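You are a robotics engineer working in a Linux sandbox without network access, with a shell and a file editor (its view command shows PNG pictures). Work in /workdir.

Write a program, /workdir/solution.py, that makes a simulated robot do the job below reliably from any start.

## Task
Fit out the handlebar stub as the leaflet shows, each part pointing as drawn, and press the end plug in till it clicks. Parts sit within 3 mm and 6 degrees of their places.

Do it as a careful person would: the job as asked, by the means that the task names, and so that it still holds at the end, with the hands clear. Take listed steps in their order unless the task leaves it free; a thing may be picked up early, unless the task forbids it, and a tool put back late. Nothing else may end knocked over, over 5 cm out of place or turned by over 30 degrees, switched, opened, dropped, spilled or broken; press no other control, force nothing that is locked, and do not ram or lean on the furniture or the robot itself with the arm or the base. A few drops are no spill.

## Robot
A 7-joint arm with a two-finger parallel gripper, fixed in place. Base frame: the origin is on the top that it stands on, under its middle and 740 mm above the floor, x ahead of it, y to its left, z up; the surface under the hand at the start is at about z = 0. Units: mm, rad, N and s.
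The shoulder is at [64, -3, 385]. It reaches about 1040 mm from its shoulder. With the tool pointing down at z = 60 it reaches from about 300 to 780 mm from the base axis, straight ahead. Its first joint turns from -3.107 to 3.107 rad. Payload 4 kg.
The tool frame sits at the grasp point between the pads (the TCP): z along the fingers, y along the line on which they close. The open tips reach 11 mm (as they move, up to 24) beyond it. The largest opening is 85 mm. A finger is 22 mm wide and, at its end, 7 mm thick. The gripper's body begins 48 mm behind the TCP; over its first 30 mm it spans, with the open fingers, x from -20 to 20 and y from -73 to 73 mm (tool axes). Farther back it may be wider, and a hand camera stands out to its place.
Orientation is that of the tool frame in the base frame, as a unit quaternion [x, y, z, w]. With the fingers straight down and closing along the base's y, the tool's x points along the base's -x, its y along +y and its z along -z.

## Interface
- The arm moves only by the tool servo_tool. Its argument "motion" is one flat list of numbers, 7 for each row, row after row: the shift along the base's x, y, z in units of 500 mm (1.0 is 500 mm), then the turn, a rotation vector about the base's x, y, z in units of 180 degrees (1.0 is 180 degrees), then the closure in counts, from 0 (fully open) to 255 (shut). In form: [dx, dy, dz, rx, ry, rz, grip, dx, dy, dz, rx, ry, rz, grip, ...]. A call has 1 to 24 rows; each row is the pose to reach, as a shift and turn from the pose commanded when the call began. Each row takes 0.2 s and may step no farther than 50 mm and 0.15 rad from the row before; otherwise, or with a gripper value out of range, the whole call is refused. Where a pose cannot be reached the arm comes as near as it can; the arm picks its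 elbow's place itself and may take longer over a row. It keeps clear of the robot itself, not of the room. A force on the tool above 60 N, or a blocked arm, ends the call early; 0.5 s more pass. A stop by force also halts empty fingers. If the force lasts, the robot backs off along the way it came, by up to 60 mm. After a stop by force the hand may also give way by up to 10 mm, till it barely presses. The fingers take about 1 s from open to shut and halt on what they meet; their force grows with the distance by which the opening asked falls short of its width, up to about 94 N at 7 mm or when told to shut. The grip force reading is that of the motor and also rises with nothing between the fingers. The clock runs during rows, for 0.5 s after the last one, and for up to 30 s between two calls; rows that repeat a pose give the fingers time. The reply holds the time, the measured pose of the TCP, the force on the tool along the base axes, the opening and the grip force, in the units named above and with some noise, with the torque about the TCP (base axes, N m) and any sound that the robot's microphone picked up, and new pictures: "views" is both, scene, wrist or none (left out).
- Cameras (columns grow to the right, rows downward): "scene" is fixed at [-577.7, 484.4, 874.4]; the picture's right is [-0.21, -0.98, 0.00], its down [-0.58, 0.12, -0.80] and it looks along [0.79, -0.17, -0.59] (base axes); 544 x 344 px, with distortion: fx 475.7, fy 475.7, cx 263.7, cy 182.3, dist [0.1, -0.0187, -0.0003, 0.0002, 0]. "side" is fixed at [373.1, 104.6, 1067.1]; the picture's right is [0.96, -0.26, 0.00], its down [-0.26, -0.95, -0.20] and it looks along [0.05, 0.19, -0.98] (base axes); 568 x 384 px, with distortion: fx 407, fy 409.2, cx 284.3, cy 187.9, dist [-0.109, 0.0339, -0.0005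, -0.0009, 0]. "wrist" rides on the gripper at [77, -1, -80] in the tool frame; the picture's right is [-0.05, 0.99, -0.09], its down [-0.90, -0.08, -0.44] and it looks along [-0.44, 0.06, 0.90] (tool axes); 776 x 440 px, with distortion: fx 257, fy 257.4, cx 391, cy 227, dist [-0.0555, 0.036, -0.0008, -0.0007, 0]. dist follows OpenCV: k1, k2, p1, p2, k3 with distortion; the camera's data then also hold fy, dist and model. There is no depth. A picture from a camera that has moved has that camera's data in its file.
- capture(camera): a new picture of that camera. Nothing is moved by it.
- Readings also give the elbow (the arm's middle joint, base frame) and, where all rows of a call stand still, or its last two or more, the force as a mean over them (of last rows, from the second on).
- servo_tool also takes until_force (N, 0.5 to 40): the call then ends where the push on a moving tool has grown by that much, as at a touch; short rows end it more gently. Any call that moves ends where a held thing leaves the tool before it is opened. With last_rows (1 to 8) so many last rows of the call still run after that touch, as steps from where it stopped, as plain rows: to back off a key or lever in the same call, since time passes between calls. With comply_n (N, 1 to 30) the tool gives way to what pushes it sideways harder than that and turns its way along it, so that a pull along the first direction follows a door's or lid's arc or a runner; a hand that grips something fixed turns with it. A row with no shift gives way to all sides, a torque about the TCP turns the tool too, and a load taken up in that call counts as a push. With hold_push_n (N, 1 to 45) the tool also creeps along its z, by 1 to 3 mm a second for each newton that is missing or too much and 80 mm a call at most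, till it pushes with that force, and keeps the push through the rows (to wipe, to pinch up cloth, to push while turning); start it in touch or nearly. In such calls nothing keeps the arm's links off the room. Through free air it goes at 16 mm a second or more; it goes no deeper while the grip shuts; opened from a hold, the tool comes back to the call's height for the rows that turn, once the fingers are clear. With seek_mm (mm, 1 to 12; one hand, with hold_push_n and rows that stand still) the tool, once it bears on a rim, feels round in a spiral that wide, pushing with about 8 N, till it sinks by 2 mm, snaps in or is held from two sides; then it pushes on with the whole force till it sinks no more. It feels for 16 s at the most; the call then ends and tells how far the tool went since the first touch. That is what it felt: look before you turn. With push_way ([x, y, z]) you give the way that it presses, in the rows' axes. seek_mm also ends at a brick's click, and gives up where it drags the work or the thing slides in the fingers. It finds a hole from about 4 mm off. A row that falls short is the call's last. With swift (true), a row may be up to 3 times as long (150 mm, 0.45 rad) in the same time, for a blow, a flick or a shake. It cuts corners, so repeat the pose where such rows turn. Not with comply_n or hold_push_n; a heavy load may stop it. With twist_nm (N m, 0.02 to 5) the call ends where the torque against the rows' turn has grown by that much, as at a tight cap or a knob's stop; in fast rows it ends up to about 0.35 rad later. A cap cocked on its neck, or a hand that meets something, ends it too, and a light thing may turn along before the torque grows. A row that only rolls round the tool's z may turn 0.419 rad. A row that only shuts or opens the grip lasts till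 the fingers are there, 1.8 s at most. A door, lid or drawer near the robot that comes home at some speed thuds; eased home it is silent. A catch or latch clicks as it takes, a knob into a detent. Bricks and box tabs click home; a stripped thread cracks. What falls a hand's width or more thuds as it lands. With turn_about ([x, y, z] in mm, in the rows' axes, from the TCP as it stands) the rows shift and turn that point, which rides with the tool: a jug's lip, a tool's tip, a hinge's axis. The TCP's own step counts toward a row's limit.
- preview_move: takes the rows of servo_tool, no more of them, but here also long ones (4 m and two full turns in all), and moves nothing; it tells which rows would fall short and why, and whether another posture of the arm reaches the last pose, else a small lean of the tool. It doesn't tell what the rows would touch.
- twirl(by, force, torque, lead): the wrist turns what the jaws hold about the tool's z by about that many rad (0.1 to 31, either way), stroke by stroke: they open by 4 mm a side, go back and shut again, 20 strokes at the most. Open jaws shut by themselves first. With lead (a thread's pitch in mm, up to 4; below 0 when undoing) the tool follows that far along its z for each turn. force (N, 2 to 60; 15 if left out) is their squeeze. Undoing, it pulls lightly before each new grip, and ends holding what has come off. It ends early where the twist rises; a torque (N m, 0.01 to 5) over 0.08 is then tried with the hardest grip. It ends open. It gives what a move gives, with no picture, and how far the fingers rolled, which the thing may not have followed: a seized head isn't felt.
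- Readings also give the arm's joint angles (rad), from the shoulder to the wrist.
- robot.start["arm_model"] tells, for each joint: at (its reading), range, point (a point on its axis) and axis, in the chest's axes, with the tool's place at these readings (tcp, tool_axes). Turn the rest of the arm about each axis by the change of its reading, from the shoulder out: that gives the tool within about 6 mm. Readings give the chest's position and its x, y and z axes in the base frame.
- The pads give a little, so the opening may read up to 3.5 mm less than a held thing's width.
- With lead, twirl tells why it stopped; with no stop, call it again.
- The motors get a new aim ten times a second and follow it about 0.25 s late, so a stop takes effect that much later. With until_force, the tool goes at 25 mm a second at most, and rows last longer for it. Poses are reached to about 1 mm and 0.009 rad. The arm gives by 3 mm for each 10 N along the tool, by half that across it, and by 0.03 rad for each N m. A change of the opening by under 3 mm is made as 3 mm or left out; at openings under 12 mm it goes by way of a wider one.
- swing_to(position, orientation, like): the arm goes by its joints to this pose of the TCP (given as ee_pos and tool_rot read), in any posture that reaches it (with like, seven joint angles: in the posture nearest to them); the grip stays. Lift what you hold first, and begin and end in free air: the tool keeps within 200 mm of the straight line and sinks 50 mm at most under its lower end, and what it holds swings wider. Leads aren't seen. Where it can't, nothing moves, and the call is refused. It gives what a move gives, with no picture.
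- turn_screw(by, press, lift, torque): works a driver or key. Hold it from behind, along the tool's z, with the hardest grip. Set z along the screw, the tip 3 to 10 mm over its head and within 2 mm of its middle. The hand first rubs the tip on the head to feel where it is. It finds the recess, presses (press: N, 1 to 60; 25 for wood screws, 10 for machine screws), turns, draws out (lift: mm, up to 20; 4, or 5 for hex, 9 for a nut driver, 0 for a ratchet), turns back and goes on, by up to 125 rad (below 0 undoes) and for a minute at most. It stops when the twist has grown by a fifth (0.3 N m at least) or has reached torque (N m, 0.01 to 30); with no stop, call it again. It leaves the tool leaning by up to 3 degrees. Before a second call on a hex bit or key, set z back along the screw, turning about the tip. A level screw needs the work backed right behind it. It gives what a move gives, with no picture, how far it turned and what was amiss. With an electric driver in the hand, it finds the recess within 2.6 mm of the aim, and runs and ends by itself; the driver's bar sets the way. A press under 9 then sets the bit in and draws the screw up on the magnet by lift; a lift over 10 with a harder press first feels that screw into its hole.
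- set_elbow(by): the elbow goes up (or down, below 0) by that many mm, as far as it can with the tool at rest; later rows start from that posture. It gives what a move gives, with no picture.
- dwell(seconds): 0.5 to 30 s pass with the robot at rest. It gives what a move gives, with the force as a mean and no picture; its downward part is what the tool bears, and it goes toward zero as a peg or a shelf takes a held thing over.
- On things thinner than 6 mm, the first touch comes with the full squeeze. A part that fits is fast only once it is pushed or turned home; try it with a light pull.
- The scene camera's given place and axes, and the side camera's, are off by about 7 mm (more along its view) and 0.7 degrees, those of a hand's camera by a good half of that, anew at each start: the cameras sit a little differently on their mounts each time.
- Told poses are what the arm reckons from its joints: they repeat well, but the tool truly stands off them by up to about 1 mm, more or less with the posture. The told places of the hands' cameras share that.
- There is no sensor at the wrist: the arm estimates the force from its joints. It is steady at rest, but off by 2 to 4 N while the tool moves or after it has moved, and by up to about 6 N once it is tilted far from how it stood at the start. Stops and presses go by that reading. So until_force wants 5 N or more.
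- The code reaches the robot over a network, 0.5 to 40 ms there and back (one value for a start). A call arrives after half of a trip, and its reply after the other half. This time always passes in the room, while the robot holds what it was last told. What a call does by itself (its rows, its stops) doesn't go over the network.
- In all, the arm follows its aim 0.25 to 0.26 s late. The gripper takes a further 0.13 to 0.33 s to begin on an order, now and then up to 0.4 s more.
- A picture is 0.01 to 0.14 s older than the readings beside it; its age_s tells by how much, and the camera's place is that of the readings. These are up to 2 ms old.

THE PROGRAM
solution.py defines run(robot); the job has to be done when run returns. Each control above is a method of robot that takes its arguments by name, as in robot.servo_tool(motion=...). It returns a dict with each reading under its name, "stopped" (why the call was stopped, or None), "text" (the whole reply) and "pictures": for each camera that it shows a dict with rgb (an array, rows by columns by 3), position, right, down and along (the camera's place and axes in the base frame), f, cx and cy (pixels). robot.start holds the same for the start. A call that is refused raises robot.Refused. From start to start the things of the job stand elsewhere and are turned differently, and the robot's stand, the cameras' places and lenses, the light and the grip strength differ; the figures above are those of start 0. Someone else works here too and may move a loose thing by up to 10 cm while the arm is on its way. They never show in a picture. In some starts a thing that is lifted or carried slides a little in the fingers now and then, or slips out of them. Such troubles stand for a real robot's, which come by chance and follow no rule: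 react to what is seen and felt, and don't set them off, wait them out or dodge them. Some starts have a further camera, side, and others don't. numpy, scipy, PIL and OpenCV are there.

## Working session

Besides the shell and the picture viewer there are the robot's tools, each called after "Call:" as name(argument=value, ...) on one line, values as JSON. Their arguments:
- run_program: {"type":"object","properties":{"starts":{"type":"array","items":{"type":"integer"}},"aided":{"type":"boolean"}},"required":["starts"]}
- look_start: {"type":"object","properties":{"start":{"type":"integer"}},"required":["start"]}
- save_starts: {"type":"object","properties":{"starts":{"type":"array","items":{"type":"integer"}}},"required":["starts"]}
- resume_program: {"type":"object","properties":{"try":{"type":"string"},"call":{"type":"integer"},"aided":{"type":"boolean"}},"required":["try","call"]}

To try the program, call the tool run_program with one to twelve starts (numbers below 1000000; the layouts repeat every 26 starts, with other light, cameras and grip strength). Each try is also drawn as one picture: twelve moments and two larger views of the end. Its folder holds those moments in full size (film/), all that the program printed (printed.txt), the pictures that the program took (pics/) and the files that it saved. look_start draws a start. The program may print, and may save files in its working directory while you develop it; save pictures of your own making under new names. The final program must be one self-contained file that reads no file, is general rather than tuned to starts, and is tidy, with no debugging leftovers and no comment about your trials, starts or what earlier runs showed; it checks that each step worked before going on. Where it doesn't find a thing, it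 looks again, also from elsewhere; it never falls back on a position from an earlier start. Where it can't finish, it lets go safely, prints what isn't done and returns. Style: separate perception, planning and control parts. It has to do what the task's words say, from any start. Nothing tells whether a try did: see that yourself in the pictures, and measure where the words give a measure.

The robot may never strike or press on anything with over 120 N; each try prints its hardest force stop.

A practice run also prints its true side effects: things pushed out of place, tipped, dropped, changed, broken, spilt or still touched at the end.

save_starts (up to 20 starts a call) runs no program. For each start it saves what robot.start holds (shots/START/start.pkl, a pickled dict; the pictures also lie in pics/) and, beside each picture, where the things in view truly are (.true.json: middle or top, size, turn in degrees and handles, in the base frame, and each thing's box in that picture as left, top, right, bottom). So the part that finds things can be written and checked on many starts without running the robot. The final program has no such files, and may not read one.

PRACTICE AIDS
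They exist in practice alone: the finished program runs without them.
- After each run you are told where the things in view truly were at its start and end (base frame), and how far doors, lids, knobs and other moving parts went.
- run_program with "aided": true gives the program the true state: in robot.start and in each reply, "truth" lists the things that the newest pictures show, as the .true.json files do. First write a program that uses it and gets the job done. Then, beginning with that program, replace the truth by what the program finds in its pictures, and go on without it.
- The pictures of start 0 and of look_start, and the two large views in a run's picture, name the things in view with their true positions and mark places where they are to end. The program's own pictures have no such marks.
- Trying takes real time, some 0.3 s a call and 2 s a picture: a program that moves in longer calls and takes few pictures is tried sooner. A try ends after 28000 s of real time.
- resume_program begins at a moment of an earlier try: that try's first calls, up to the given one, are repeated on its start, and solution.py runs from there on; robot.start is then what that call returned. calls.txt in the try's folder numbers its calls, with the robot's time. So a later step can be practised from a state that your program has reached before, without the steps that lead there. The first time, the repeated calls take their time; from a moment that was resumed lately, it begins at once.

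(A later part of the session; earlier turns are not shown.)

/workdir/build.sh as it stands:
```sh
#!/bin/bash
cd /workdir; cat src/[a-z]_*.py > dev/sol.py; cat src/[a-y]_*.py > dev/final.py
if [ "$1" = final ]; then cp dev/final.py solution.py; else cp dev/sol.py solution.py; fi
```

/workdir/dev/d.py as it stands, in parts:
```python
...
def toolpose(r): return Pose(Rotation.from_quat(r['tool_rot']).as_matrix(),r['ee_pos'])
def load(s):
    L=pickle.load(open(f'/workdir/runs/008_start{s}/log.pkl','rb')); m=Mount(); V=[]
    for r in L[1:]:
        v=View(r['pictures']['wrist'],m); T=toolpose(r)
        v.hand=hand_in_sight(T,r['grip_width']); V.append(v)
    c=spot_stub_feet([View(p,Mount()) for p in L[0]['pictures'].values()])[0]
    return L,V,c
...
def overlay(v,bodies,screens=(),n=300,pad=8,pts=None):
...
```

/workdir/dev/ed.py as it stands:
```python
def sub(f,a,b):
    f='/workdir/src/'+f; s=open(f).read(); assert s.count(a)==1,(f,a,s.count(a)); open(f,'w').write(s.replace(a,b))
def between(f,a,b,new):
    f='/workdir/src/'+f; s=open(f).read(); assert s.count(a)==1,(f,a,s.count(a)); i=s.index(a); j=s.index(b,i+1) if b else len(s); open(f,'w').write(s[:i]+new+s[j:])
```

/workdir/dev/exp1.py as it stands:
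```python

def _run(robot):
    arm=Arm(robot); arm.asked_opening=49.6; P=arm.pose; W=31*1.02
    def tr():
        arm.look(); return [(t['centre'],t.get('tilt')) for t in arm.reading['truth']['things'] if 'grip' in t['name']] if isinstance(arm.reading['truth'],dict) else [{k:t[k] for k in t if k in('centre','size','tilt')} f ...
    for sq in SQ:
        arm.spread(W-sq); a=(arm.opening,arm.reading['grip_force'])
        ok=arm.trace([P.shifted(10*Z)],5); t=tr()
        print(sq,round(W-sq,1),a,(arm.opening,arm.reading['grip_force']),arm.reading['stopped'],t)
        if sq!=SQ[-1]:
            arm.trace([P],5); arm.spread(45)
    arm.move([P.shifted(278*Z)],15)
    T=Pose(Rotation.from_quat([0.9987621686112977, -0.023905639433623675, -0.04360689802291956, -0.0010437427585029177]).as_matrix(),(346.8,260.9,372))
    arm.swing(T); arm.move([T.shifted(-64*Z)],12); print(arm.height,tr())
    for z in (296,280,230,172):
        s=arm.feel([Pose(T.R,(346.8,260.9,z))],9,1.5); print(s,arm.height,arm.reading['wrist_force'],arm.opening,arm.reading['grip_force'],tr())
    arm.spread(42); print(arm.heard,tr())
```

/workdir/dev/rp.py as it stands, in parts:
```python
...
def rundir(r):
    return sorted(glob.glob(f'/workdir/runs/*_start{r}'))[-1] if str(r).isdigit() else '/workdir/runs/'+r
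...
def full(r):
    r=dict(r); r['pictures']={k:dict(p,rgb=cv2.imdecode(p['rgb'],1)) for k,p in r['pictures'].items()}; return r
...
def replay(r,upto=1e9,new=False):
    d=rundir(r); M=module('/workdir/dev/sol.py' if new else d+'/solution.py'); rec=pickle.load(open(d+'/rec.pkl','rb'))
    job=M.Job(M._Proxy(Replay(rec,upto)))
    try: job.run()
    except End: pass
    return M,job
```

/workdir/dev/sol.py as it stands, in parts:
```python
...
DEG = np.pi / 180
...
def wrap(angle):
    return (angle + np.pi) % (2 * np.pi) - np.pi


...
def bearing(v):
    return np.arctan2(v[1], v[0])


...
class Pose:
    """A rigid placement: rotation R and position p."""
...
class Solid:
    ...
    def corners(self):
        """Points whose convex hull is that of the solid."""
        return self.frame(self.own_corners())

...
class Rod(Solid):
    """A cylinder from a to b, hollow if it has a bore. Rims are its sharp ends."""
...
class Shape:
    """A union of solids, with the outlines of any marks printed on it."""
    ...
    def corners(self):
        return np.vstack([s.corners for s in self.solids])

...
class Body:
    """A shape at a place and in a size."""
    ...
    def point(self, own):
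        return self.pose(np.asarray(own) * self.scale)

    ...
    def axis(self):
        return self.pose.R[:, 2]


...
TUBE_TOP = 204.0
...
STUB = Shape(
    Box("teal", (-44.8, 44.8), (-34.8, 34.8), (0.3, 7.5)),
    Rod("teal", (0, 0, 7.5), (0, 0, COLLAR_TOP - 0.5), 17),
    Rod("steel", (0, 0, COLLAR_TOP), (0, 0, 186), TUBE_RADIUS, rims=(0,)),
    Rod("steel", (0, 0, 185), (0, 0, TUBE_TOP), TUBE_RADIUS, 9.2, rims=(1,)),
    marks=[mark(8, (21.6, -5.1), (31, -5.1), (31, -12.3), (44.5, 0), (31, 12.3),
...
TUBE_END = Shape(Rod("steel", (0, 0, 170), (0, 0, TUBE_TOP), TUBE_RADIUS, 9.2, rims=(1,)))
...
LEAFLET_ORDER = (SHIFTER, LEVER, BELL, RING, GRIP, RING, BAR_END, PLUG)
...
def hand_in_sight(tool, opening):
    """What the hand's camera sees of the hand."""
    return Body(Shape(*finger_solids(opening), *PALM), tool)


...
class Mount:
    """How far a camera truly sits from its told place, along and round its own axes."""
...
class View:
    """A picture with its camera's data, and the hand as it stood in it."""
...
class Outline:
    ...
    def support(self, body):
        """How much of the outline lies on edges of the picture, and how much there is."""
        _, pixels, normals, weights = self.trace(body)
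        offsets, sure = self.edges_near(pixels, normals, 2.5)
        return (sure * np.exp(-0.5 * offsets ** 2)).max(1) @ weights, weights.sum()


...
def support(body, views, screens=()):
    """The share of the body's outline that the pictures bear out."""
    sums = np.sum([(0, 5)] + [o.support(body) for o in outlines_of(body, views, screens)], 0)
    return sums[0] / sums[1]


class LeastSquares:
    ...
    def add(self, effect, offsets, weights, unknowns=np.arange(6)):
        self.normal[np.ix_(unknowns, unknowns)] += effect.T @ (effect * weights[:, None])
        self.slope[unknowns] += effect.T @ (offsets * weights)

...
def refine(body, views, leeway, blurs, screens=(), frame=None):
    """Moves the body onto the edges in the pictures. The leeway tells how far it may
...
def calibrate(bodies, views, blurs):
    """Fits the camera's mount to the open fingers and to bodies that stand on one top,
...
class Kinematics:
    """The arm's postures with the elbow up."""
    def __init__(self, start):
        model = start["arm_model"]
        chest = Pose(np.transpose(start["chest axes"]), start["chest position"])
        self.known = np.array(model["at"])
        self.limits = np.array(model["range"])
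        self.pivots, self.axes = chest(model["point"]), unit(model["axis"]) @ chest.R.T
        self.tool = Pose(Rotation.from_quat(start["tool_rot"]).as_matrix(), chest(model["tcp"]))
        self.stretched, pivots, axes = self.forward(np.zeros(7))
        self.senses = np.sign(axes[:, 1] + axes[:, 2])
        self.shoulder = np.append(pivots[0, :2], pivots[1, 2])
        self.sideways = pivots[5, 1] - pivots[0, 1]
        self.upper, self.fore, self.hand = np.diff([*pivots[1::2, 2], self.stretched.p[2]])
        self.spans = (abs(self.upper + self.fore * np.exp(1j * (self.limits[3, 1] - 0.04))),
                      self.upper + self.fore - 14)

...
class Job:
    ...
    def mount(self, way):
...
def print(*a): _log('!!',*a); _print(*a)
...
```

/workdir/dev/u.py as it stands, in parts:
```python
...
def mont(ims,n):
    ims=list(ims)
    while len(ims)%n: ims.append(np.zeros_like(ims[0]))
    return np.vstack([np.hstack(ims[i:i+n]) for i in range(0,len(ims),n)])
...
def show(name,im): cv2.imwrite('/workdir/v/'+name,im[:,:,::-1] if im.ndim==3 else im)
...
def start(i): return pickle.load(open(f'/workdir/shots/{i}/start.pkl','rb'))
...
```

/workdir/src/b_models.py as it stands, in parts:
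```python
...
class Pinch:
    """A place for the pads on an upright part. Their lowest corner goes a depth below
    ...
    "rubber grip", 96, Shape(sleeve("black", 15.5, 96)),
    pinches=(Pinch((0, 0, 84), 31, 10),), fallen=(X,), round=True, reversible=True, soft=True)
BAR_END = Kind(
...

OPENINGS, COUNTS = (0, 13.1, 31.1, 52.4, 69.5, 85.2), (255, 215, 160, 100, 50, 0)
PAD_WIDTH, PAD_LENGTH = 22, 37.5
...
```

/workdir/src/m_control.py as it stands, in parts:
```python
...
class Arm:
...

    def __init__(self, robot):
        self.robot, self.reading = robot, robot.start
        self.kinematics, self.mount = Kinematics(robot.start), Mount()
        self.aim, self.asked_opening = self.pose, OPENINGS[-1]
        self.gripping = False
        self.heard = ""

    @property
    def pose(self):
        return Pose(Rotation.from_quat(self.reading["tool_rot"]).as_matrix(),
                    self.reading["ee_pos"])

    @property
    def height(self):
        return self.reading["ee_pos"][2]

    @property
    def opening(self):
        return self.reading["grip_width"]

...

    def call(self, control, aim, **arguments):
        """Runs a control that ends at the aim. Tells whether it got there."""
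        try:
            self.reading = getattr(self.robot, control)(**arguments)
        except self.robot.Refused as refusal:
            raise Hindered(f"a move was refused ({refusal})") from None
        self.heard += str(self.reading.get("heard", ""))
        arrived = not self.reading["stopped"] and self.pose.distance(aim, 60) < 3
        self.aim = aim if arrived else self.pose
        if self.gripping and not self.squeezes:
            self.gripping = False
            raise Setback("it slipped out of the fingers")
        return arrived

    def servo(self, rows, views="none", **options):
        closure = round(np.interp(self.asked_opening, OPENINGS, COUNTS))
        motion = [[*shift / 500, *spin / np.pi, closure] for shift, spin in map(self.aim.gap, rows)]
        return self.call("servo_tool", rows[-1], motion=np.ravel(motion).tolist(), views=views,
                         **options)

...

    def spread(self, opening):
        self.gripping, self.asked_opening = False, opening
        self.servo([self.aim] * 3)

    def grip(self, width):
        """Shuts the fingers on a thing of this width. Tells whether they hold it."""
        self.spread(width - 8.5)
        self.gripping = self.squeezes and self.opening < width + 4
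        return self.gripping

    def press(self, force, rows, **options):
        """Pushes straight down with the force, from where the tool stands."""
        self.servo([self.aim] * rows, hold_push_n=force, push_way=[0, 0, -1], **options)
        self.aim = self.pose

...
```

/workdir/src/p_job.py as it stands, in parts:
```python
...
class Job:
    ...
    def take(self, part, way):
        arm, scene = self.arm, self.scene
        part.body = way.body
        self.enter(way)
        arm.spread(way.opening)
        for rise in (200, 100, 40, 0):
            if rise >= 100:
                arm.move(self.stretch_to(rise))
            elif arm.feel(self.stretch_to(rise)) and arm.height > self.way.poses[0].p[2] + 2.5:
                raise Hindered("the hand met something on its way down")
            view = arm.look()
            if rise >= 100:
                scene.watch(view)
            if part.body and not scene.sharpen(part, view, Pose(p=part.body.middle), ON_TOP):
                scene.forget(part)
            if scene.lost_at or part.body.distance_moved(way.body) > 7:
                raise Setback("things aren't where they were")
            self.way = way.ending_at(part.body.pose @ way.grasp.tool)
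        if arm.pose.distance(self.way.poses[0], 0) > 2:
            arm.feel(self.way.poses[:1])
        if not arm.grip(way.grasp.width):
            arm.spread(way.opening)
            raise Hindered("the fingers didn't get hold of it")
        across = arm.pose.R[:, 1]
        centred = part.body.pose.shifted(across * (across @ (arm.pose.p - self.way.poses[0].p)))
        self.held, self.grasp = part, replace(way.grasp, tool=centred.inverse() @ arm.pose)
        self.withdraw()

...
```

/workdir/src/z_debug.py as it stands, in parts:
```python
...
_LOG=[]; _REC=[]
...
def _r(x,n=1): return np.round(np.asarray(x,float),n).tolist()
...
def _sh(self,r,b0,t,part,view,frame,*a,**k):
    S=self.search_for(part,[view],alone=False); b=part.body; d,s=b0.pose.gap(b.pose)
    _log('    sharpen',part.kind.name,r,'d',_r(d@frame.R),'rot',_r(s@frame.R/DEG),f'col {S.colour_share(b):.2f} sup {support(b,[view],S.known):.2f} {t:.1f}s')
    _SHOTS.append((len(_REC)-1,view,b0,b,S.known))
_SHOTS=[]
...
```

```bash
cd /workdir && cat > dev/t12.py <<'E'
from rp import *
from sol import *
for r in sys.argv[1:]:
    rec=pickle.load(open(rundir(r)+'/rec.pkl','rb')); kin=Kinematics(rec[0][2])
    for i,(n,k,res) in enumerate(rec):
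        if n=='swing_to':
            q0=np.array(rec[i-1][2]['joint angles']); q1=np.array(k['like']); print(q0.round(2),q1.round(2),np.round(k['position']),np.round(k['orientation'],2), res if isinstance(res,str) else res['joint angles'])
    print(rec[0][2]['arm_model']['at'],rec[0][2]['joint angles'],rec[0][2]['arm_model']['tool_axes'])
E
python dev/t12.py 012_start5
```

```text
[ 0.99 -0.07 -0.    2.05 -0.08  1.21 -1.07] [ 0.92  0.02 -0.    1.95 -0.06  1.21 -0.18] [220. 239. 377.] [-0.3   0.95  0.03  0.01] [-0.108, 0.876, -2.059, 1.988, 0.791, 1.595, 1.669]
[-0.11  0.88 -2.06  1.99  0.79  1.6   1.67] [ 0.84  0.1  -0.    1.85 -0.04  1.21  0.72] [269. 253. 378.] [-0.66  0.75  0.05  0.02] it found no way there; nothing moved
[1.24983, 0.28222, 0.19146, 1.4008, -0.05341, 1.46398, 2.08148] [0.902, 0.67, -0.113, 2.471, -0.187, 0.047, -0.911] [[-1.0, 0.0, 0.0002], [0.0, 1.0, -0.0002], [-0.0002, -0.0002, -1.0]]
```

```bash
cd /workdir && python - <<'E'
import sys; sys.path.insert(0,'dev')
from ed import *
sub('h_plan.py','''Pose(Rotation.from_quat(start["tool_rot"]).as_matrix(), chest(model["tcp"]))''','''chest @ Pose(Rotation.from_matrix(model["tool_axes"]).as_matrix().T, model["tcp"])''')
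E
./build.sh; (cat dev/sol.py; echo "SQ=(1.8,)"; cat dev/exp1.py) > solution.py
python - <<'E'
import pickle,glob,numpy as np
for f in sorted(glob.glob('/workdir/runs/*/rec.pkl')):
    D={}
    for n,k,r in pickle.load(open(f,'rb')):
        if n=='servo_tool' and not isinstance(r,str) and r['grip_force']<0.5: D.setdefault(k['motion'][6],set()).add(r['grip_width'])
    print(f[14:24],{c:sorted(D[c]) for c in sorted(D)})
E
```

```text
010_start0 {0.0: [85.2], 113.0: [47.2], 114.0: [47.2]}
010_start5 {0.0: [85.2], 108.0: [49.2]}
011_start0 {0.0: [85.2], 114.0: [47.2], 139.0: [38.8], 171.0: [28.0]}
011_start5 {0.0: [85.2], 105.0: [50.0], 108.0: [49.2, 49.6], 111.0: [47.6], 130.0: [41.6], 133.0: [40.8], 136.0: [40.0], 169.0: [28.8], 184.0: [23.6], 196.0: [19.6]}
012_start5 {121.0: [44.4, 44.8, 45.2], 159.0: [32.4], 161.0: [31.6]}
```

Call:
resume_program(try="011_start5", call=168, aided=true)

```text
start 5: the program ran to its end; ended at 422 s after 19 calls; force stops 0; side effects: none; picture: runs/013_start5/film.png
truly, at the start (base frame, mm): gear shifter middle [704.0, 291.0, 2.0], turned 104.0 degrees; brake lever middle [350.0, 326.0, 49.0], turned -14.0 degrees; brass bell middle [618.0, 208.0, 15.0], turned 166.0 degrees; lock ring middle [486.0, 313.0, 0.0], turned -165.0 degrees; rubber grip middle [175.0, 218.0, 44.0], turned -99.0 degrees; lock ring middle [566.0, 267.0, 0.0], turned 56.0 degrees; blue bar end middle [326.0, 68.0, 7.0], turned 14.0 degrees; end plug middle [509.0, 363.0, 7.0], turned -23.0 degrees; brass thumb nut middle [55.0, 263.0, 100.0], turned -2.0 degrees; clamping flange middle [55.0, 263.0, 88.0], turned -2.0 degrees; felt wheel middle [55.0, 263.0, 75.0], turned -2.0 degrees
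truly, at the end (base frame, mm): gear shifter middle [316.0, 262.0, 25.0], turned -2.0 degrees; brake lever middle [367.0, 260.0, 86.0], turned -3.0 degrees; brass bell middle [345.0, 248.0, 69.0], turned -2.0 degrees; lock ring middle [345.0, 261.0, 66.0], turned -58.0 degrees; rubber grip middle [346.0, 261.0, 121.0], turned -106.0 degrees; lock ring middle [566.0, 267.0, 0.0], turned 56.0 degrees; blue bar end middle [326.0, 68.0, 7.0], turned 14.0 degrees; end plug middle [509.0, 363.0, 7.0], turned -23.0 degrees; brass thumb nut middle [55.0, 263.0, 100.0], turned -2.0 degrees; clamping flange middle [55.0, 263.0, 88.0], turned -2.0 degrees; felt wheel middle [55.0, 263.0, 75.0], turned -2.0 degrees; worn wheel middle [55.0, 263.0, 58.0], turned -2.0 degrees; handlebar leaflet middle [488.0, 564.0, 133.0], turned -2.0 degrees; new wheel middle [-42.0, 265.0, 4.0], turned -58.0 degrees; scrap tray middle [-42.0, 387.0, 7.0], turned -1.0 degrees
1.8 29.8 (31.2, 1.0) (30.8, 0.8) None [{'centre': [174.0, 221.0, 52.0], 'size': [32.0, 32.0, 98.0], 'tilt': 0}]
307.8 [{'centre': [346.0, 261.0, 251.0], 'size': [32.0, 32.0, 98.0], 'tilt': 0}]
False 295.9 [-0.9, -2.7, 0.8] 31.2 1.3 [{'centre': [346.0, 261.0, 239.0], 'size': [32.0, 32.0, 98.0], 'tilt': 0}]
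False 279.9 [0.7, -1.4, 0.3] 31.6 2.9 [{'centre': [346.0, 261.0, 224.0], 'size': [32.0, 32.0, 98.0], 'tilt': 1}]
False 229.8 [-1.3, -0.3, -0.7] 31.2 2.0 [{'centre': [345.0, 261.0, 173.0], 'size': [32.0, 32.0, 98.0], 'tilt': 0}]
False 172.3 [0.3, -1.3, 3.5] 31.2 1.2 [{'centre': [345.0, 261.0, 121.0], 'size': [32.0, 32.0, 98.0], 'tilt': 0}]
 [{'centre': [346.0, 261.0, 121.0], 'size': [32.0, 32.0, 98.0], 'tilt': 0}]
```

```bash
cd /workdir && python - <<'E'
import sys; sys.path.insert(0,'dev')
from ed import *
sub('b_models.py','(0, 13.1, 31.1, 52.4, 69.5, 85.2)','(0, 13.1, 31.9, 52.1, 69.5, 85.2)')
sub('b_models.py','Pinch((0, 0, 84), 31, 10)','Pinch((0, 0, 82), 31.6, 12)')
between('m_control.py','    @property\n    def squeezes','    def call(','')
sub('m_control.py','''        self.gripping = False
        self.heard = ""
''','''        self.least_opening = None
        self.heard = ""
''')
sub('m_control.py','''    def call(self, control''','''    @property
    def gripping(self):
        return self.least_opening is not None

    def call(self, control''')
sub('m_control.py','''        if self.gripping and not self.squeezes:
            self.gripping = False
''','''        if self.gripping and (self.opening < self.least_opening
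                              or "left the tool" in str(self.reading["stopped"])):
            self.least_opening = None
''')
between('m_control.py','    def spread(','    def press(','''    def spread(self, opening):
        self.least_opening, self.asked_opening = None, opening
        self.servo([self.aim] * 3)

    def grip(self, width, squeeze, soft):
        """Shuts the fingers by so much under the width. Tells whether they may hold the
        thing: a soft one can't be felt."""
        self.spread(width - squeeze)
        least = 0 if soft else width - squeeze + 1.5
        self.least_opening = least if least < self.opening < width + 4 else None
        return self.gripping

''')
sub('p_job.py','arm.grip(way.grasp.width)','arm.grip(way.grasp.width, 1.5 if part.kind.soft else 7, part.kind.soft)')
sub('z_debug.py','''    _SHOTS.append(''','''    T=_REC[-1][2].get('truth')
    if T:
        c=(b.corners.min(0)+b.corners.max(0))/2; T=[t for t in T if t['name'].endswith(part.kind.name)]
        if T:
            t=min(T,key=lambda t:np.linalg.norm(t['centre']-c)); _LOG[-1]+=f" | err {_r(c-t['centre'])} yaw {0 if part.kind.round else wrap(bearing(b.pose.R[:,0])-t['yaw']*DEG)/DEG:.1f} tilt {np.arccos(min(1,abs(b.axis[2])))/DEG:.1f}/{t.get('tilt')}"
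    _SHOTS.append(''')
E
cat > dev/lg.sh <<'E'
#!/bin/bash
# lg.sh start : compact log of the newest run on that start
d=$(ls -d /workdir/runs/*_start$1 | tail -1); [ -d /workdir/runs/$1 ] && d=/workdir/runs/$1
sed 's/  */ /g; s/\.0\([],]\)/\1/g; s/, /,/g' $d/log.txt
E
chmod +x dev/lg.sh; ./build.sh
```

```text
(no output)
```

Call:
run_program(starts=[1,4,7,9], aided=true)

```text
start 1: the program ran to its end; ended at 754 s after 304 calls; force stops 0; side effects: none; picture: runs/014_start1/film.png
truly, at the start (base frame, mm): gear shifter middle [663.0, 272.0, 1.0], turned -134.0 degrees; brake lever middle [784.0, 69.0, 48.0], turned 149.0 degrees; brass bell middle [806.0, 301.0, 14.0], turned -118.0 degrees; lock ring middle [891.0, 297.0, -1.0], turned 90.0 degrees; rubber grip middle [366.0, 122.0, 43.0], turned -175.0 degrees; lock ring middle [453.0, 122.0, -1.0], turned 29.0 degrees; blue bar end middle [636.0, 105.0, 6.0], turned 135.0 degrees; end plug middle [591.0, 349.0, 5.0], turned -20.0 degrees; brass thumb nut middle [256.0, 223.0, 107.0], turned 1.0 degrees; clamping flange middle [256.0, 223.0, 93.0], turned 1.0 degrees; felt wheel middle [256.0, 223.0, 80.0], turned 1.0 degrees; worn wheel middle [256.0, 223.0, 61.0], turned 1.0 degrees; arbor shaft middle [256.0, 223.0, 58.0], turned 1.0 degrees
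truly, at the end (base frame, mm): gear shifter middle [517.0, 240.0, 24.0], turned 1.0 degrees; brake lever middle [569.0, 241.0, 85.0], turned 1.0 degrees; brass bell middle [547.0, 227.0, 69.0], turned 3.0 degrees; lock ring middle [891.0, 297.0, -1.0], turned 90.0 degrees; rubber grip middle [366.0, 122.0, 43.0], turned -175.0 degrees; lock ring middle [453.0, 122.0, -1.0], turned 29.0 degrees; blue bar end middle [636.0, 105.0, 6.0], turned 135.0 degrees; end plug middle [591.0, 349.0, 5.0], turned -20.0 degrees; handlebar leaflet middle [655.0, 546.0, 118.0], turned 1.0 degrees
brake lever: it has shifted too far in the fingers
lock ring: things aren't where they were
lock ring: things aren't where they were
lock ring: things aren't where they were
lock ring: things aren't where they were
lock ring: things aren't where they were
lock ring: things aren't where they were

start 4: the program ran to its end; ended at 755 s after 334 calls; force stops 0; side effects: none; picture: runs/014_start4/film.png
truly, at the start (base frame, mm): gear shifter middle [551.0, 324.0, 5.0], turned -109.0 degrees; brake lever middle [385.0, 304.0, 51.0], turned 75.0 degrees; brass bell middle [603.0, 76.0, 18.0], turned -151.0 degrees; lock ring middle [300.0, 197.0, 3.0], turned -68.0 degrees; rubber grip middle [667.0, 415.0, 46.0], turned -143.0 degrees; lock ring middle [670.0, 258.0, 3.0], turned 176.0 degrees; blue bar end middle [478.0, 155.0, 10.0], turned -24.0 degrees; end plug middle [326.0, 260.0, 10.0], turned -102.0 degrees
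truly, at the end (base frame, mm): gear shifter middle [430.0, 276.0, 27.0], turned 5.0 degrees; brake lever middle [479.0, 280.0, 87.0], turned 3.0 degrees; brass bell middle [459.0, 266.0, 70.0], turned 5.0 degrees; lock ring middle [459.0, 278.0, 173.0], turned -64.0 degrees; rubber grip middle [458.0, 278.0, 120.0], turned -146.0 degrees; lock ring middle [459.0, 278.0, 68.0], turned -97.0 degrees; blue bar end middle [504.0, 281.0, 190.0], turned 3.0 degrees; end plug middle [458.0, 278.0, 202.0], turned -98.0 degrees; brass thumb nut middle [170.0, 249.0, 116.0], turned 4.0 degrees; clamping flange middle [170.0, 249.0, 102.0], turned 4.0 degrees; felt wheel middle [170.0, 249.0, 87.0], turned 4.0 degrees; worn wheel middle [170.0, 249.0, 68.0], turned 4.0 degrees; handlebar leaflet middle [574.0, 596.0, 122.0], turned 3.0 degrees
lock ring: it has shifted too far in the fingers

start 7: the program ran to its end; ended at 294 s after 127 calls; force stops 0; side effects: none; picture: runs/014_start7/film.png
truly, at the start (base frame, mm): gear shifter middle [101.0, -415.0, 2.0], turned 57.0 degrees; brake lever middle [398.0, -314.0, 49.0], turned -99.0 degrees; brass bell middle [120.0, -337.0, 15.0], turned -96.0 degrees; lock ring middle [367.0, -481.0, 0.0], turned 93.0 degrees; rubber grip middle [167.0, -220.0, 44.0], turned 162.0 degrees; lock ring middle [93.0, -519.0, 0.0], turned -139.0 degrees; blue bar end middle [375.0, -93.0, 7.0], turned 77.0 degrees; end plug middle [333.0, -299.0, 7.0], turned -70.0 degrees
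truly, at the end (base frame, mm): gear shifter middle [274.0, -261.0, 25.0], turned -86.0 degrees; brake lever middle [279.0, -313.0, 86.0], turned -84.0 degrees; brass bell middle [120.0, -337.0, 15.0], turned -96.0 degrees; lock ring middle [367.0, -481.0, 0.0], turned 93.0 degrees; rubber grip middle [167.0, -220.0, 44.0], turned 162.0 degrees; lock ring middle [93.0, -519.0, 0.0], turned -139.0 degrees; blue bar end middle [375.0, -93.0, 7.0], turned 77.0 degrees; end plug middle [333.0, -299.0, 7.0], turned -70.0 degrees; handlebar leaflet middle [599.0, -382.0, 122.0], turned -83.0 degrees; brass thumb nut middle [231.0, -4.0, 99.0], turned -83.0 degrees
gear shifter: things aren't where they were
bell: the hand has no way to it
bell: the hand has no way to it
bell: the hand has no way to it
bell: the hand has no way to it
bell: the hand has no way to it
bell: the hand has no way to it

start 9: the program ran to its end; ended at 384 s after 166 calls; force stops 0; side effects: stub bell is still touched; picture: runs/014_start9/film.png
truly, at the start (base frame, mm): gear shifter middle [670.0, 9.0, -2.0], turned -61.0 degrees; brake lever middle [633.0, 224.0, 40.0], turned 163.0 degrees; brass bell middle [593.0, 85.0, 10.0], turned 94.0 degrees; lock ring middle [805.0, 149.0, -4.0], turned 159.0 degrees; rubber grip middle [436.0, 208.0, 36.0], turned 177.0 degrees; lock ring middle [375.0, 252.0, -4.0], turned -128.0 degrees; blue bar end middle [497.0, 290.0, 3.0], turned 49.0 degrees; end plug middle [377.0, 116.0, 2.0], turned -33.0 degrees
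truly, at the end (base frame, mm): gear shifter middle [466.0, 184.0, 19.0], turned -1.0 degrees; brake lever middle [513.0, 183.0, 74.0], turned 0.0 degrees; brass bell middle [493.0, 173.0, 266.0], turned 9.0 degrees; lock ring middle [805.0, 149.0, -4.0], turned 159.0 degrees; rubber grip middle [533.0, -56.0, 36.0], turned 167.0 degrees; lock ring middle [375.0, 252.0, -4.0], turned -128.0 degrees; blue bar end middle [497.0, 290.0, 3.0], turned 49.0 degrees; end plug middle [377.0, 116.0, 2.0], turned -33.0 degrees; brass thumb nut middle [202.0, 177.0, 100.0], turned -1.0 degrees; clamping flange middle [202.0, 177.0, 87.0], turned -1.0 degrees; felt wheel middle [202.0, 177.0, 74.0], turned -1.0 degrees; worn wheel middle [202.0, 177.0, 56.0], turned -1.0 degrees; arbor shaft middle [202.0, 177.0, 53.0], turned -1.0 degrees; clamping flange middle [202.0, 177.0, 43.0], turned -1.0 degrees; handlebar leaflet middle [642.0, 495.0, 124.0], turned -3.0 degrees
gear shifter: it stuck on the tube
bell: it has shifted too far in the fingers
bell: there is no place to set it down
bell: there is no place to set it down
bell: there is no place to set it down
bell: there is no place to set it down
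bell: there is no place to set it down
```

```bash
cd /workdir && dev/lg.sh 4 | tail -22 | cut -c1-170; for s in 1 4 9; do echo == $s; dev/lg.sh $s | grep -v 'swing\|locate\|PIC' | grep -B4 -m2 '!!' | cut -c1-150; done; for s in 1 4 7 9; do echo == $s;  dev/lg.sh $s | grep -v 'swing\|locate\|PIC' | awk '/sharpen/{a=b;b=$0} /tube \[/{t=$0} /rim/{print b,t,$1,$2; n=3; next} n>0{n--; if(/touch/&&n==2||/ 8 4 /)print}' | sed 's/sharpen//; s/True d.*col/col/' | cut -c1-150; done
```

```text
 #315 720s servo 1r [0.2,-0.2,-1.1] -> [459.8,278.7,242.8] F [-1,-2,1] w 28.1 64.2 
 rim 239.1 end [459.2,278.6,225.1]
 #316 723s servo 14r [0,0,-11] 9 -> [459,278.9,235.5] F [-2,-3,8] w 28.1 65.3 
 #317 725s servo 5r [0.2,-0.3,-3.4] 9 -> [459.3,279.1,233.9] F [-4,-1,12] w 28.1 64.6 
 #318 726s servo 5r [0,0,-4.9] 15 -> [459.1,278.8,232.6] F [-3,-3,18] w 28.1 65.0 
 #319 728s servo 7r [0.1,-0.2,-5.5] 15 -> [459.3,279.1,228.3] F [-6,-4,21] w 28.1 64.5 snap 
 #320 730s servo 3r [0,0,0] -> [459.3,279.1,228.3] F [-0,-3,3] w 37.2 0.1 
 #321 732s servo 6r [0.1,0.5,81.9] -> [459.5,278.5,300.2] F [-1,0,1] w 37.2 0.1 
 #322 733s servo 2r [-0.2,0.6,8.9] -> [459.3,279.2,308.7] F [-1,-2,1] w 37.2 0.0 
 #323 733s servo 1r [0,0,0] -> [459.3,279.4,309.4] F [-1,-1,0] w 37.2 0.1 PIC 
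 sharpen end plug True d [-0.4,-0.2,1.8] rot [0,-0,-0] col 0.21 sup 0.77 0.1s | err [-0.8,0.4,-1.1] yaw 0.0 tilt 0.0/0
 #324 735s servo 4r [-0.6,-0.6,-45.3] -> [458.7,278.1,263.9] F [-0,-2,1] w 37.2 0.0 
 #325 737s servo 3r [0,0,0] -> [458.7,278.1,263.9] F [-0,-2,1] w 0.0 52.6 
 #326 737s servo 1r [0,0,0] -> [458.7,278.2,263.9] F [0,-2,1] w 0.0 52.7 PIC 
 #327 743s servo 24r [0,0,-23.3] 10 -> [459,278.7,240.4] F [-0,-1,3] w 0.0 52.5 
 #328 745s servo 10r [0,0,-9.7] 10 -> [458.7,278.5,237.8] F [-1,-1,1] w 0.0 58.8 touch 
 #329 747s servo 8r [-0,0,-7] 10 -> [458.7,278.5,237.8] F [-1,-1,1] w 0.0 58.9 touch 
 #330 750s servo 10r [0,0,0] 45 -> [458.5,278.7,237.4] F [-12,-10,45] w 0.0 59.1 
 #331 751s servo 4r [0.2,-0.2,36.4] -> [458.7,277.9,250.1] F [-1,-1,-0] w 0.0 52.0 
 #332 752s servo 3r [-0,0.6,23.7] -> [459.2,278.8,273.6] F [-1,0,-0] w 0.0 52.2 
 #333 755s servo 3r [0,0,0] -> [458.9,278.9,273.5] F [0,-1,1] w 85.2 0.1 
 #334 755s servo 1r [0,0,0] -> [458.9,278.9,273.4] F [0,-1,1] w 85.2 0.0 PIC 
== 1
 #92 219s servo 20r [-2.5,-1,279.7] -> [751,86.2,378.6] F [-0,0,2] w 10.8 27.5 
 #97 233s servo 3r [0,0,-35] -> [602.4,242.3,343.6] F [-0,0,-0] w 10.8 27.7 
 sharpen brake lever True d [-10.5,-0.1,6.1] rot [-0.3,-5.7,-1] col 0.74 sup 0.61 0.1s | err [1.3,-0.7,1.1] yaw 0.3 tilt 5.5/7
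 tube [-0.07,-0.07,-0.01]
!! brake lever: it has shifted too far in the fingers
--
 #197 479s servo 3r [0,0,0] -> [882.1,297.8,299] F [-0,0,1] w 51.2 0.0 
 #198 480s servo 5r [0,0,-79.7] -> [881.9,298.1,219.1] F [1,-0,0] w 51.2 0.0 
 sharpen lock ring False d [0,0,0] rot [0,0,0] col 0.19 sup 0.00 0.0s | err [-0.3,0.7,-0.4] yaw 0.0 tilt 0.0/0
 forget lock ring
!! lock ring: things aren't where they were
== 4
 #171 397s servo 19r [0.1,0.2,272.9] -> [661.9,267.3,299.8] F [-1,-1,1] w 31.9 66.5 
 #173 401s servo 4r [0,0,-35] -> [458.1,286.7,262] F [-0,-0,2] w 31.9 66.3 
 sharpen lock ring True d [0.1,-0,0] rot [0,-0,-0] col -0.12 sup 0.52 0.1s | err [-0.3,3.2,1.3] yaw 0.0 tilt 0.1/0
 tube [0.18,-0.68,1.6]
!! lock ring: it has shifted too far in the fingers
== 9
 #68 150s servo 16r [0.2,-0.7,-10.4] 9 -> [455.9,184.7,212.4] F [-2,0,-0] w 29.6 49.6 touch 
 #69 155s servo 3r [0,0,0] 8 4 -> [452.6,184.1,202.3] F [0,-0,1] w 29.6 49.2 stopped in row 3: it sank and bears again,or is held from two sides; the 
 #70 156s servo 24r [0,0,-94.2] 12 -> [452.6,184.1,202.3] F [-1,-0,1] w 29.6 48.9 touch 
 #71 157s servo 24r [0,0,-94.2] 12 -> [452.6,184.1,202.3] F [-0,0,1] w 29.6 48.7 touch 
!! gear shifter: it stuck on the tube
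--
 #159 367s servo 18r [0.2,-0.4,257] -> [572.3,83.4,275.2] F [0,-1,-2] w 27.9 39.7 
 #164 382s servo 4r [0,0,-35] -> [491.3,192.7,239.8] F [-3,-3,-0] w 27.2 36.9 
 sharpen bell True d [-0.1,3.3,0.1] rot [-0.2,1.5,-1.1] col 0.54 sup 0.56 0.1s | err [1.4,-1.2,0.5] yaw -9.4 tilt 1.7/5
 tube [0.37,-0.39,0.95]
!! bell: it has shifted too far in the fingers
== 1
  gear shifter col 0.56 sup 0.60 0.1s | err [0.5,0.2,-0.3] yaw 0.5 tilt 0.3/0  tube [0,0,0] rim 230.6
 #71 165s servo 14r [0,0,-11] 9 -> [505.6,239.6,231.4] F [2,-0,1] w 33.2 32.8 touch 
  brake lever col 0.84 sup 0.65 0.1s | err [-0.5,-0.3,0.8] yaw 1.3 tilt 2.9/3  tube [-0.3,-0.11,-0.04] rim 309.2
  bell col 0.71 sup 0.66 0.1s | err [0.5,-1.1,-0.2] yaw 0.4 tilt 0.2/0  tube [-0.28,-0.34,0.73] rim 230.0
== 4
  gear shifter col 0.65 sup 0.55 0.1s | err [1.1,1.4,1] yaw 0.0 tilt 0.2/0  tube [0,0,0] rim 229.0
  brake lever col 0.84 sup 0.61 0.1s | err [-0.4,-0.4,0.5] yaw 0.1 tilt 0.2/0  tube [-0.29,-0.23,-0.01] rim 305.0
  bell col 0.67 sup 0.54 0.1s | err [1.7,0,0.9] yaw 0.0 tilt 0.2/0  tube [0.56,-0.14,1.23] rim 228.5
  lock ring col -0.02 sup 0.57 0.1s | err [-2.9,1.3,1.3] yaw 0.0 tilt 0.2/0  tube [0.32,0.95,1.49] rim 228.9
 #204 478s servo 14r [0,0,-11] 9 -> [450.6,279.1,231.6] F [-2,-2,3] w 31.9 66.6 touch 
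 #206 494s servo 3r [0,0,0] 8 4 -> [445.8,278.9,151.7] F [-2,-2,3] w 31.9 66.6 [-4.6,-0.4,-80]
  rubber grip col 0.78 sup 0.68 0.1s | err [2.2,0,-1.3] yaw 0.0 tilt 0.3/1  tube [-0.02,-0.06,-0] rim 296.7
  lock ring col 0.00 sup 0.73 0.1s | err [-0.5,0.6,1.2] yaw 0.0 tilt 0.1/0  tube [-0.6,0.22,0.52] rim 226.7
  bar end col 0.78 sup 0.52 0.1s | err [0,-1.4,0.6] yaw -0.1 tilt 0.2/1  tube [0,0,0] rim 229.0
  end plug col 0.55 sup 0.41 0.1s | err [-0.1,0.7,0.9] yaw 0.0 tilt 0.1/0  tube [-0.02,-0.17,0.06] rim 239.1
== 7
  gear shifter col -0.03 sup 0.58 0.1s | err [-1.6,0.6,0.3] yaw 2.7 tilt 0.2/0  tube [0.15,0.23,0.65] rim 230.3
  brake lever col 0.88 sup 0.66 0.2s | err [-3.2,-0.2,-0.5] yaw 0.3 tilt 0.3/0  tube [0.04,0.18,-0.03] rim 310.3
== 9
  gear shifter col 0.75 sup 0.58 0.1s | err [-1.4,-0.6,0.4] yaw 0.1 tilt 0.2/1  tube [0,0,0] rim 209.0
 #67 148s servo 14r [0,0,-11] 9 -> [455,185.7,212.4] F [-0,-1,-0] w 29.6 48.9 touch 
 #69 155s servo 3r [0,0,0] 8 4 -> [452.6,184.1,202.3] F [0,-0,1] w 29.6 49.2 stopped in row 3: it sank and bears again,or is held from two sides; the 
  gear shifter col 0.68 sup 0.54 0.1s | err [-2.7,-0.7,1.3] yaw -0.3 tilt 0.2/0  tube [0,0,0] rim 206.4
 #103 224s servo 14r [0,0,-11] 9 -> [457.3,185.5,210.9] F [0,-1,0] w 29.6 48.9 touch 
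 #105 238s servo 3r [0,0,0] 8 4 -> [454.5,184.7,130.8] F [-0,-1,-1] w 29.6 49.0 [-3.3,-1.2,-80.5]
  brake lever col 0.84 sup 0.63 0.1s | err [-0.2,0.9,0.4] yaw -0.2 tilt 0.1/0  tube [-0.01,-0.02,-0] rim 276.1
```

View /workdir/runs/014_start4/film.png

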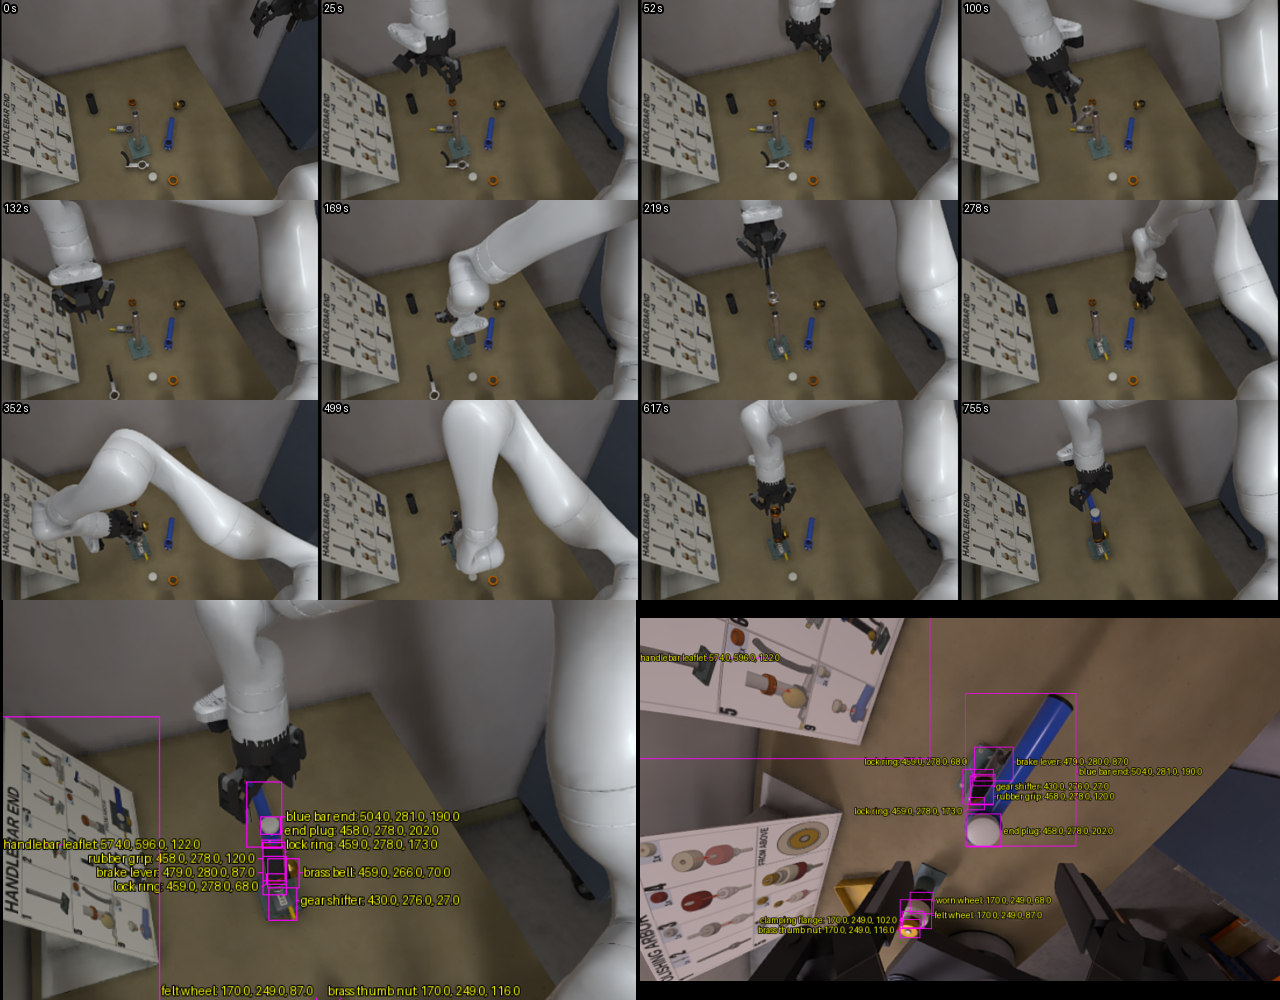

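```bash
cd /workdir && cat > dev/shots.py <<'E'
"""replays tries and stores their sharpen shots in dev/sh/"""
from rp import *
import os; os.makedirs('/workdir/dev/sh',exist_ok=True)
for r in sys.argv[1:]:
    M,job=replay(r); K={k.shape:k.name for k in M.LEAFLET_ORDER}; K[M.STUB]='stub'
    B=lambda b:(K[b.shape],b.pose.R,b.pose.p,b.scale)
    pickle.dump((job.arm.mount.error,[(i,B(b0),B(b),[B(k) for k in kn]) for i,v,b0,b,kn in M._SHOTS]),open('/workdir/dev/sh/'+os.path.basename(rundir(r))+'.pkl','wb'))
E
cat >> dev/d.py <<'E'
KN={k.name:k for k in LEAFLET_ORDER}
def shots(run):
    import rp
    e,S=pickle.load(open(f'/workdir/dev/sh/{run}.pkl','rb')); rec=pickle.load(open(f'/workdir/runs/{run}/rec.pkl','rb')); m=Mount(); m.error[:]=e
    B=lambda t:Body(STUB if t[0]=='stub' else KN[t[0]].shape,Pose(t[1],t[2]),t[3]); out=[]
    for i,b0,b,kn in S:
        r=rp.full(rec[i][2]); v=View(r['pictures']['wrist'],m,hand_in_sight(toolpose(r),r['grip_width']))
        out.append(dict(i=i,name=b[0],v=v,b0=B(b0),b=B(b),known=[B(k) for k in kn],r=r,held=b[2][2]>190 and np.linalg.norm(B(b).middle-r['ee_pos'])<(100 if 'lever' in b[0] else 70)))
    return out
E
(python dev/shots.py 4 9 >/dev/null & python dev/shots.py 1 7 011_start5 > /dev/null; wait); cat > dev/t13.py <<'E'
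from d import *
ims=[]
for run in ('014_start4','014_start9'):
    for s in shots(run):
        if s['held'] and s['b'].corners[:,2].min()<s['known'][0].point(Z*220)[2] and s['name'] in('lock ring','bell','gear shifter','end plug'):
            st=s['known'][0]; top=st.point(Z*TUBE_TOP)
            pts=top+np.array([[-14,-14,-8],[14,14,22],[-14,14,0],[14,-14,0]])
            im=overlay(s['v'],[s['b'],replace(st,shape=TUBE_END)],n=440,pts=pts); cv2.putText(im,run[4:]+' '+str(s['i']),(4,16),0,0.6,(255,255,0),2); ims.append(im)
show('a.jpg',mont(ims[:8],4))
E
python dev/t13.py
```

```text
(no output)
```

View /workdir/v/a.jpg

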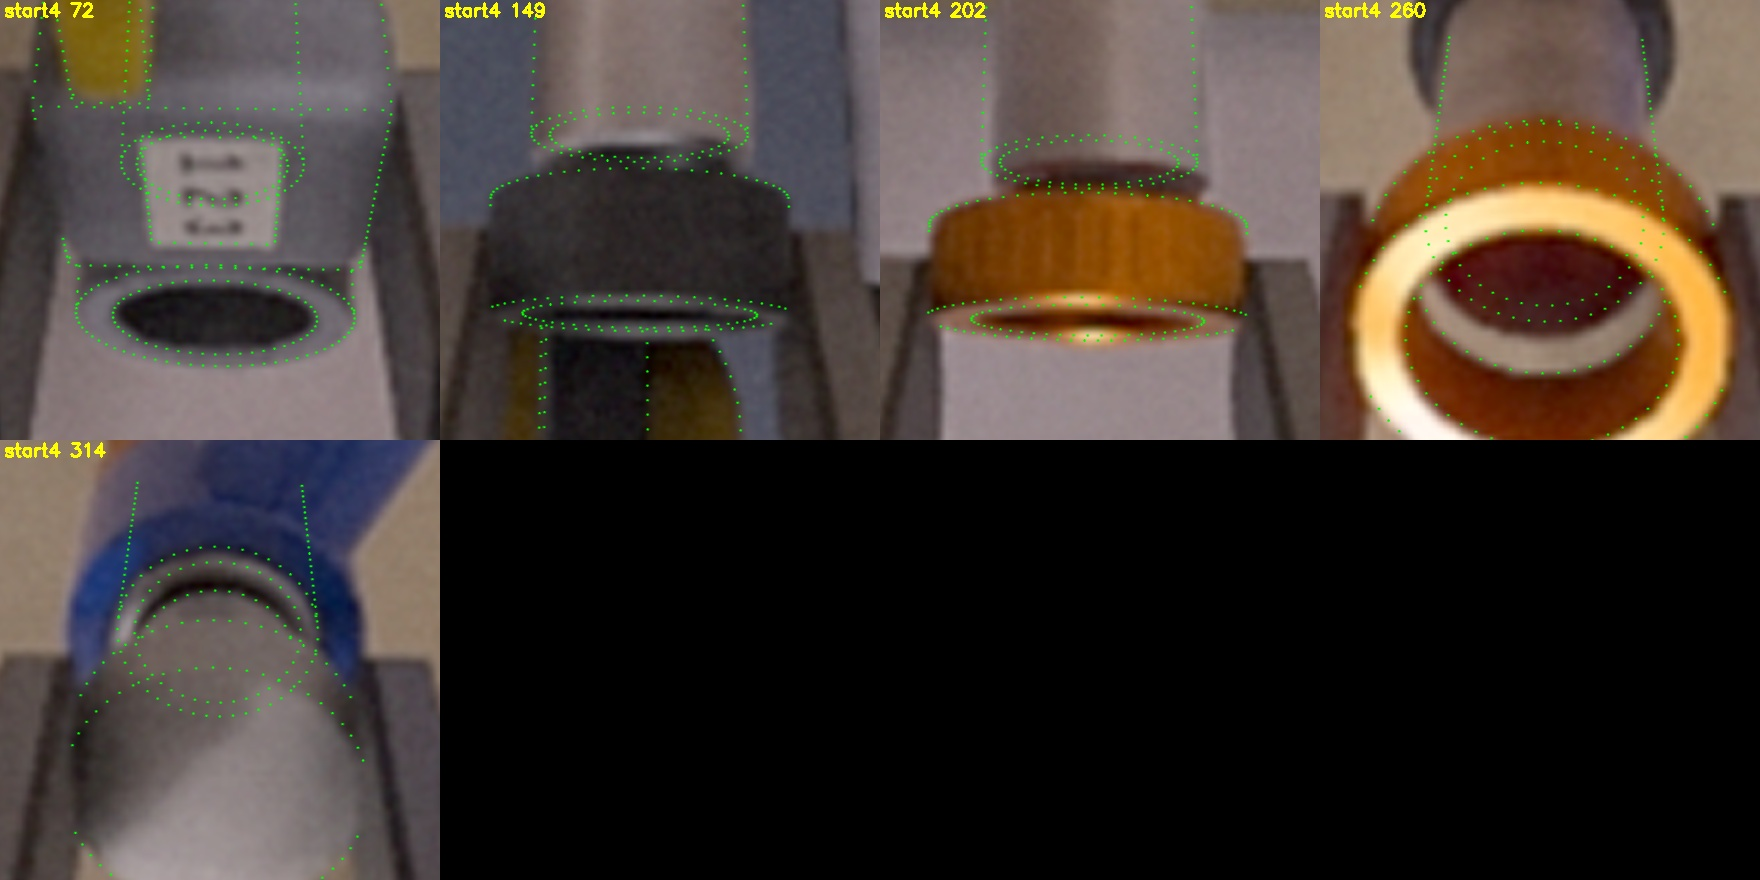

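```bash
cd /workdir && cat >> dev/d.py <<'E'
def record(run):
    import rp
    return pickle.load(open(rp.rundir(run)+'/rec.pkl','rb'))
def viewof(r,m):
    import rp
    r=rp.full(r); return View(r['pictures']['wrist'],m,hand_in_sight(toolpose(r),r['grip_width']))
def survey_views(rec,m):
    V=[]
    for n,k,r in rec[1:]:
        if isinstance(r,str): continue
        if r['grip_width']<84: break
        if r['pictures']: V.append(viewof(r,m))
    return V[:2],V[2:11]
E
cat > dev/t14.py <<'E'
from d import *
for run in ('014_start4','014_start9','014_start1','014_start7','011_start5'):
    S=shots(run); m=S[0]['v'].mount; _,V=survey_views(record(run),m)
    B=S[0]['known']+[S[0]['b0']]
    NOTOP=Shape(*STUB.solids[:3],marks=STUB.marks)
    s0=B[0].scale; e0=m.error.copy()
    B=calibrate([replace(B[0],shape=NOTOP)]+B[1:],V,(1.5,1,0.7)); st=B[0]
    near=[s['v'] for s in S if s['held'] and s['name'] in('lock ring','bell','gear shifter') and s['b'].corners[:,2].min()>st.point(Z*225)[2]]+[v for v in V if v.hand.pose.p[2]<310]
    res=[]
    for ri in (8.2,8.5,8.8,9.1):
      for ro in (10.8,11.1):
        E=Body(Shape(Rod("steel",(0,0,170),(0,0,207),ro,ri,rims=(1,))),st.pose,st.scale)
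        F=refine(E,near,(1,1,2,0,0,0),(1.5,1,0.7)); res.append((round(support(F,near),3),ri,ro,(F.pose.p-E.pose.p).round(2).tolist()))
    print(run,round(s0,3),round(st.scale,3),st.pose.p.round(1),(m.error-e0)[:3].round(2),len(near),sorted(res)[::-1][:3])
E
python dev/t14.py | sed 's/np.float64//g'
```

```text
014_start4 0.996 0.988 [458.7 278.5  -1.7] [0.01 0.09 0.01] 10 [((0.542), 9.1, 11.1, [-0.09, 0.16, 2.0]), ((0.54), 8.8, 11.1, [-0.1, 0.18, 1.96]), ((0.526), 8.5, 11.1, [-0.11, 0.16, 1.89])]
014_start9 0.918 0.912 [491.3 184.2  -8.6] [ 0.01  0.07 -0.02] 7 [((0.527), 8.8, 10.8, [0.33, -0.52, 1.89]), ((0.526), 9.1, 10.8, [0.34, -0.6, 1.95]), ((0.524), 8.5, 11.1, [0.23, -0.61, 1.58])]
014_start1 1.029 1.023 [545.8 241.   -6.7] [0.   0.03 0.  ] 7 [((0.607), 9.1, 11.1, [-0.14, -0.22, -0.14]), ((0.599), 9.1, 10.8, [-0.15, -0.08, 0.04]), ((0.595), 8.8, 11.1, [-0.15, -0.23, -0.16])]
014_start7 1.032 1.031 [ 275.2 -290.5   -6.5] [-0.01  0.05  0.  ] 5 [((0.663), 9.1, 11.1, [0.16, 0.37, -0.73]), ((0.663), 8.8, 11.1, [0.17, 0.33, -0.68]), ((0.655), 8.8, 10.8, [0.19, 0.3, -0.71])]
011_start5 1.02 1.016 [345.6 261.1  -5.5] [-0.    0.01  0.01] 6 [((0.572), 8.8, 11.1, [-0.14, 0.23, 0.92]), ((0.566), 8.5, 11.1, [-0.15, 0.24, 0.88]), ((0.56), 9.1, 11.1, [-0.12, 0.21, 0.96])]
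```

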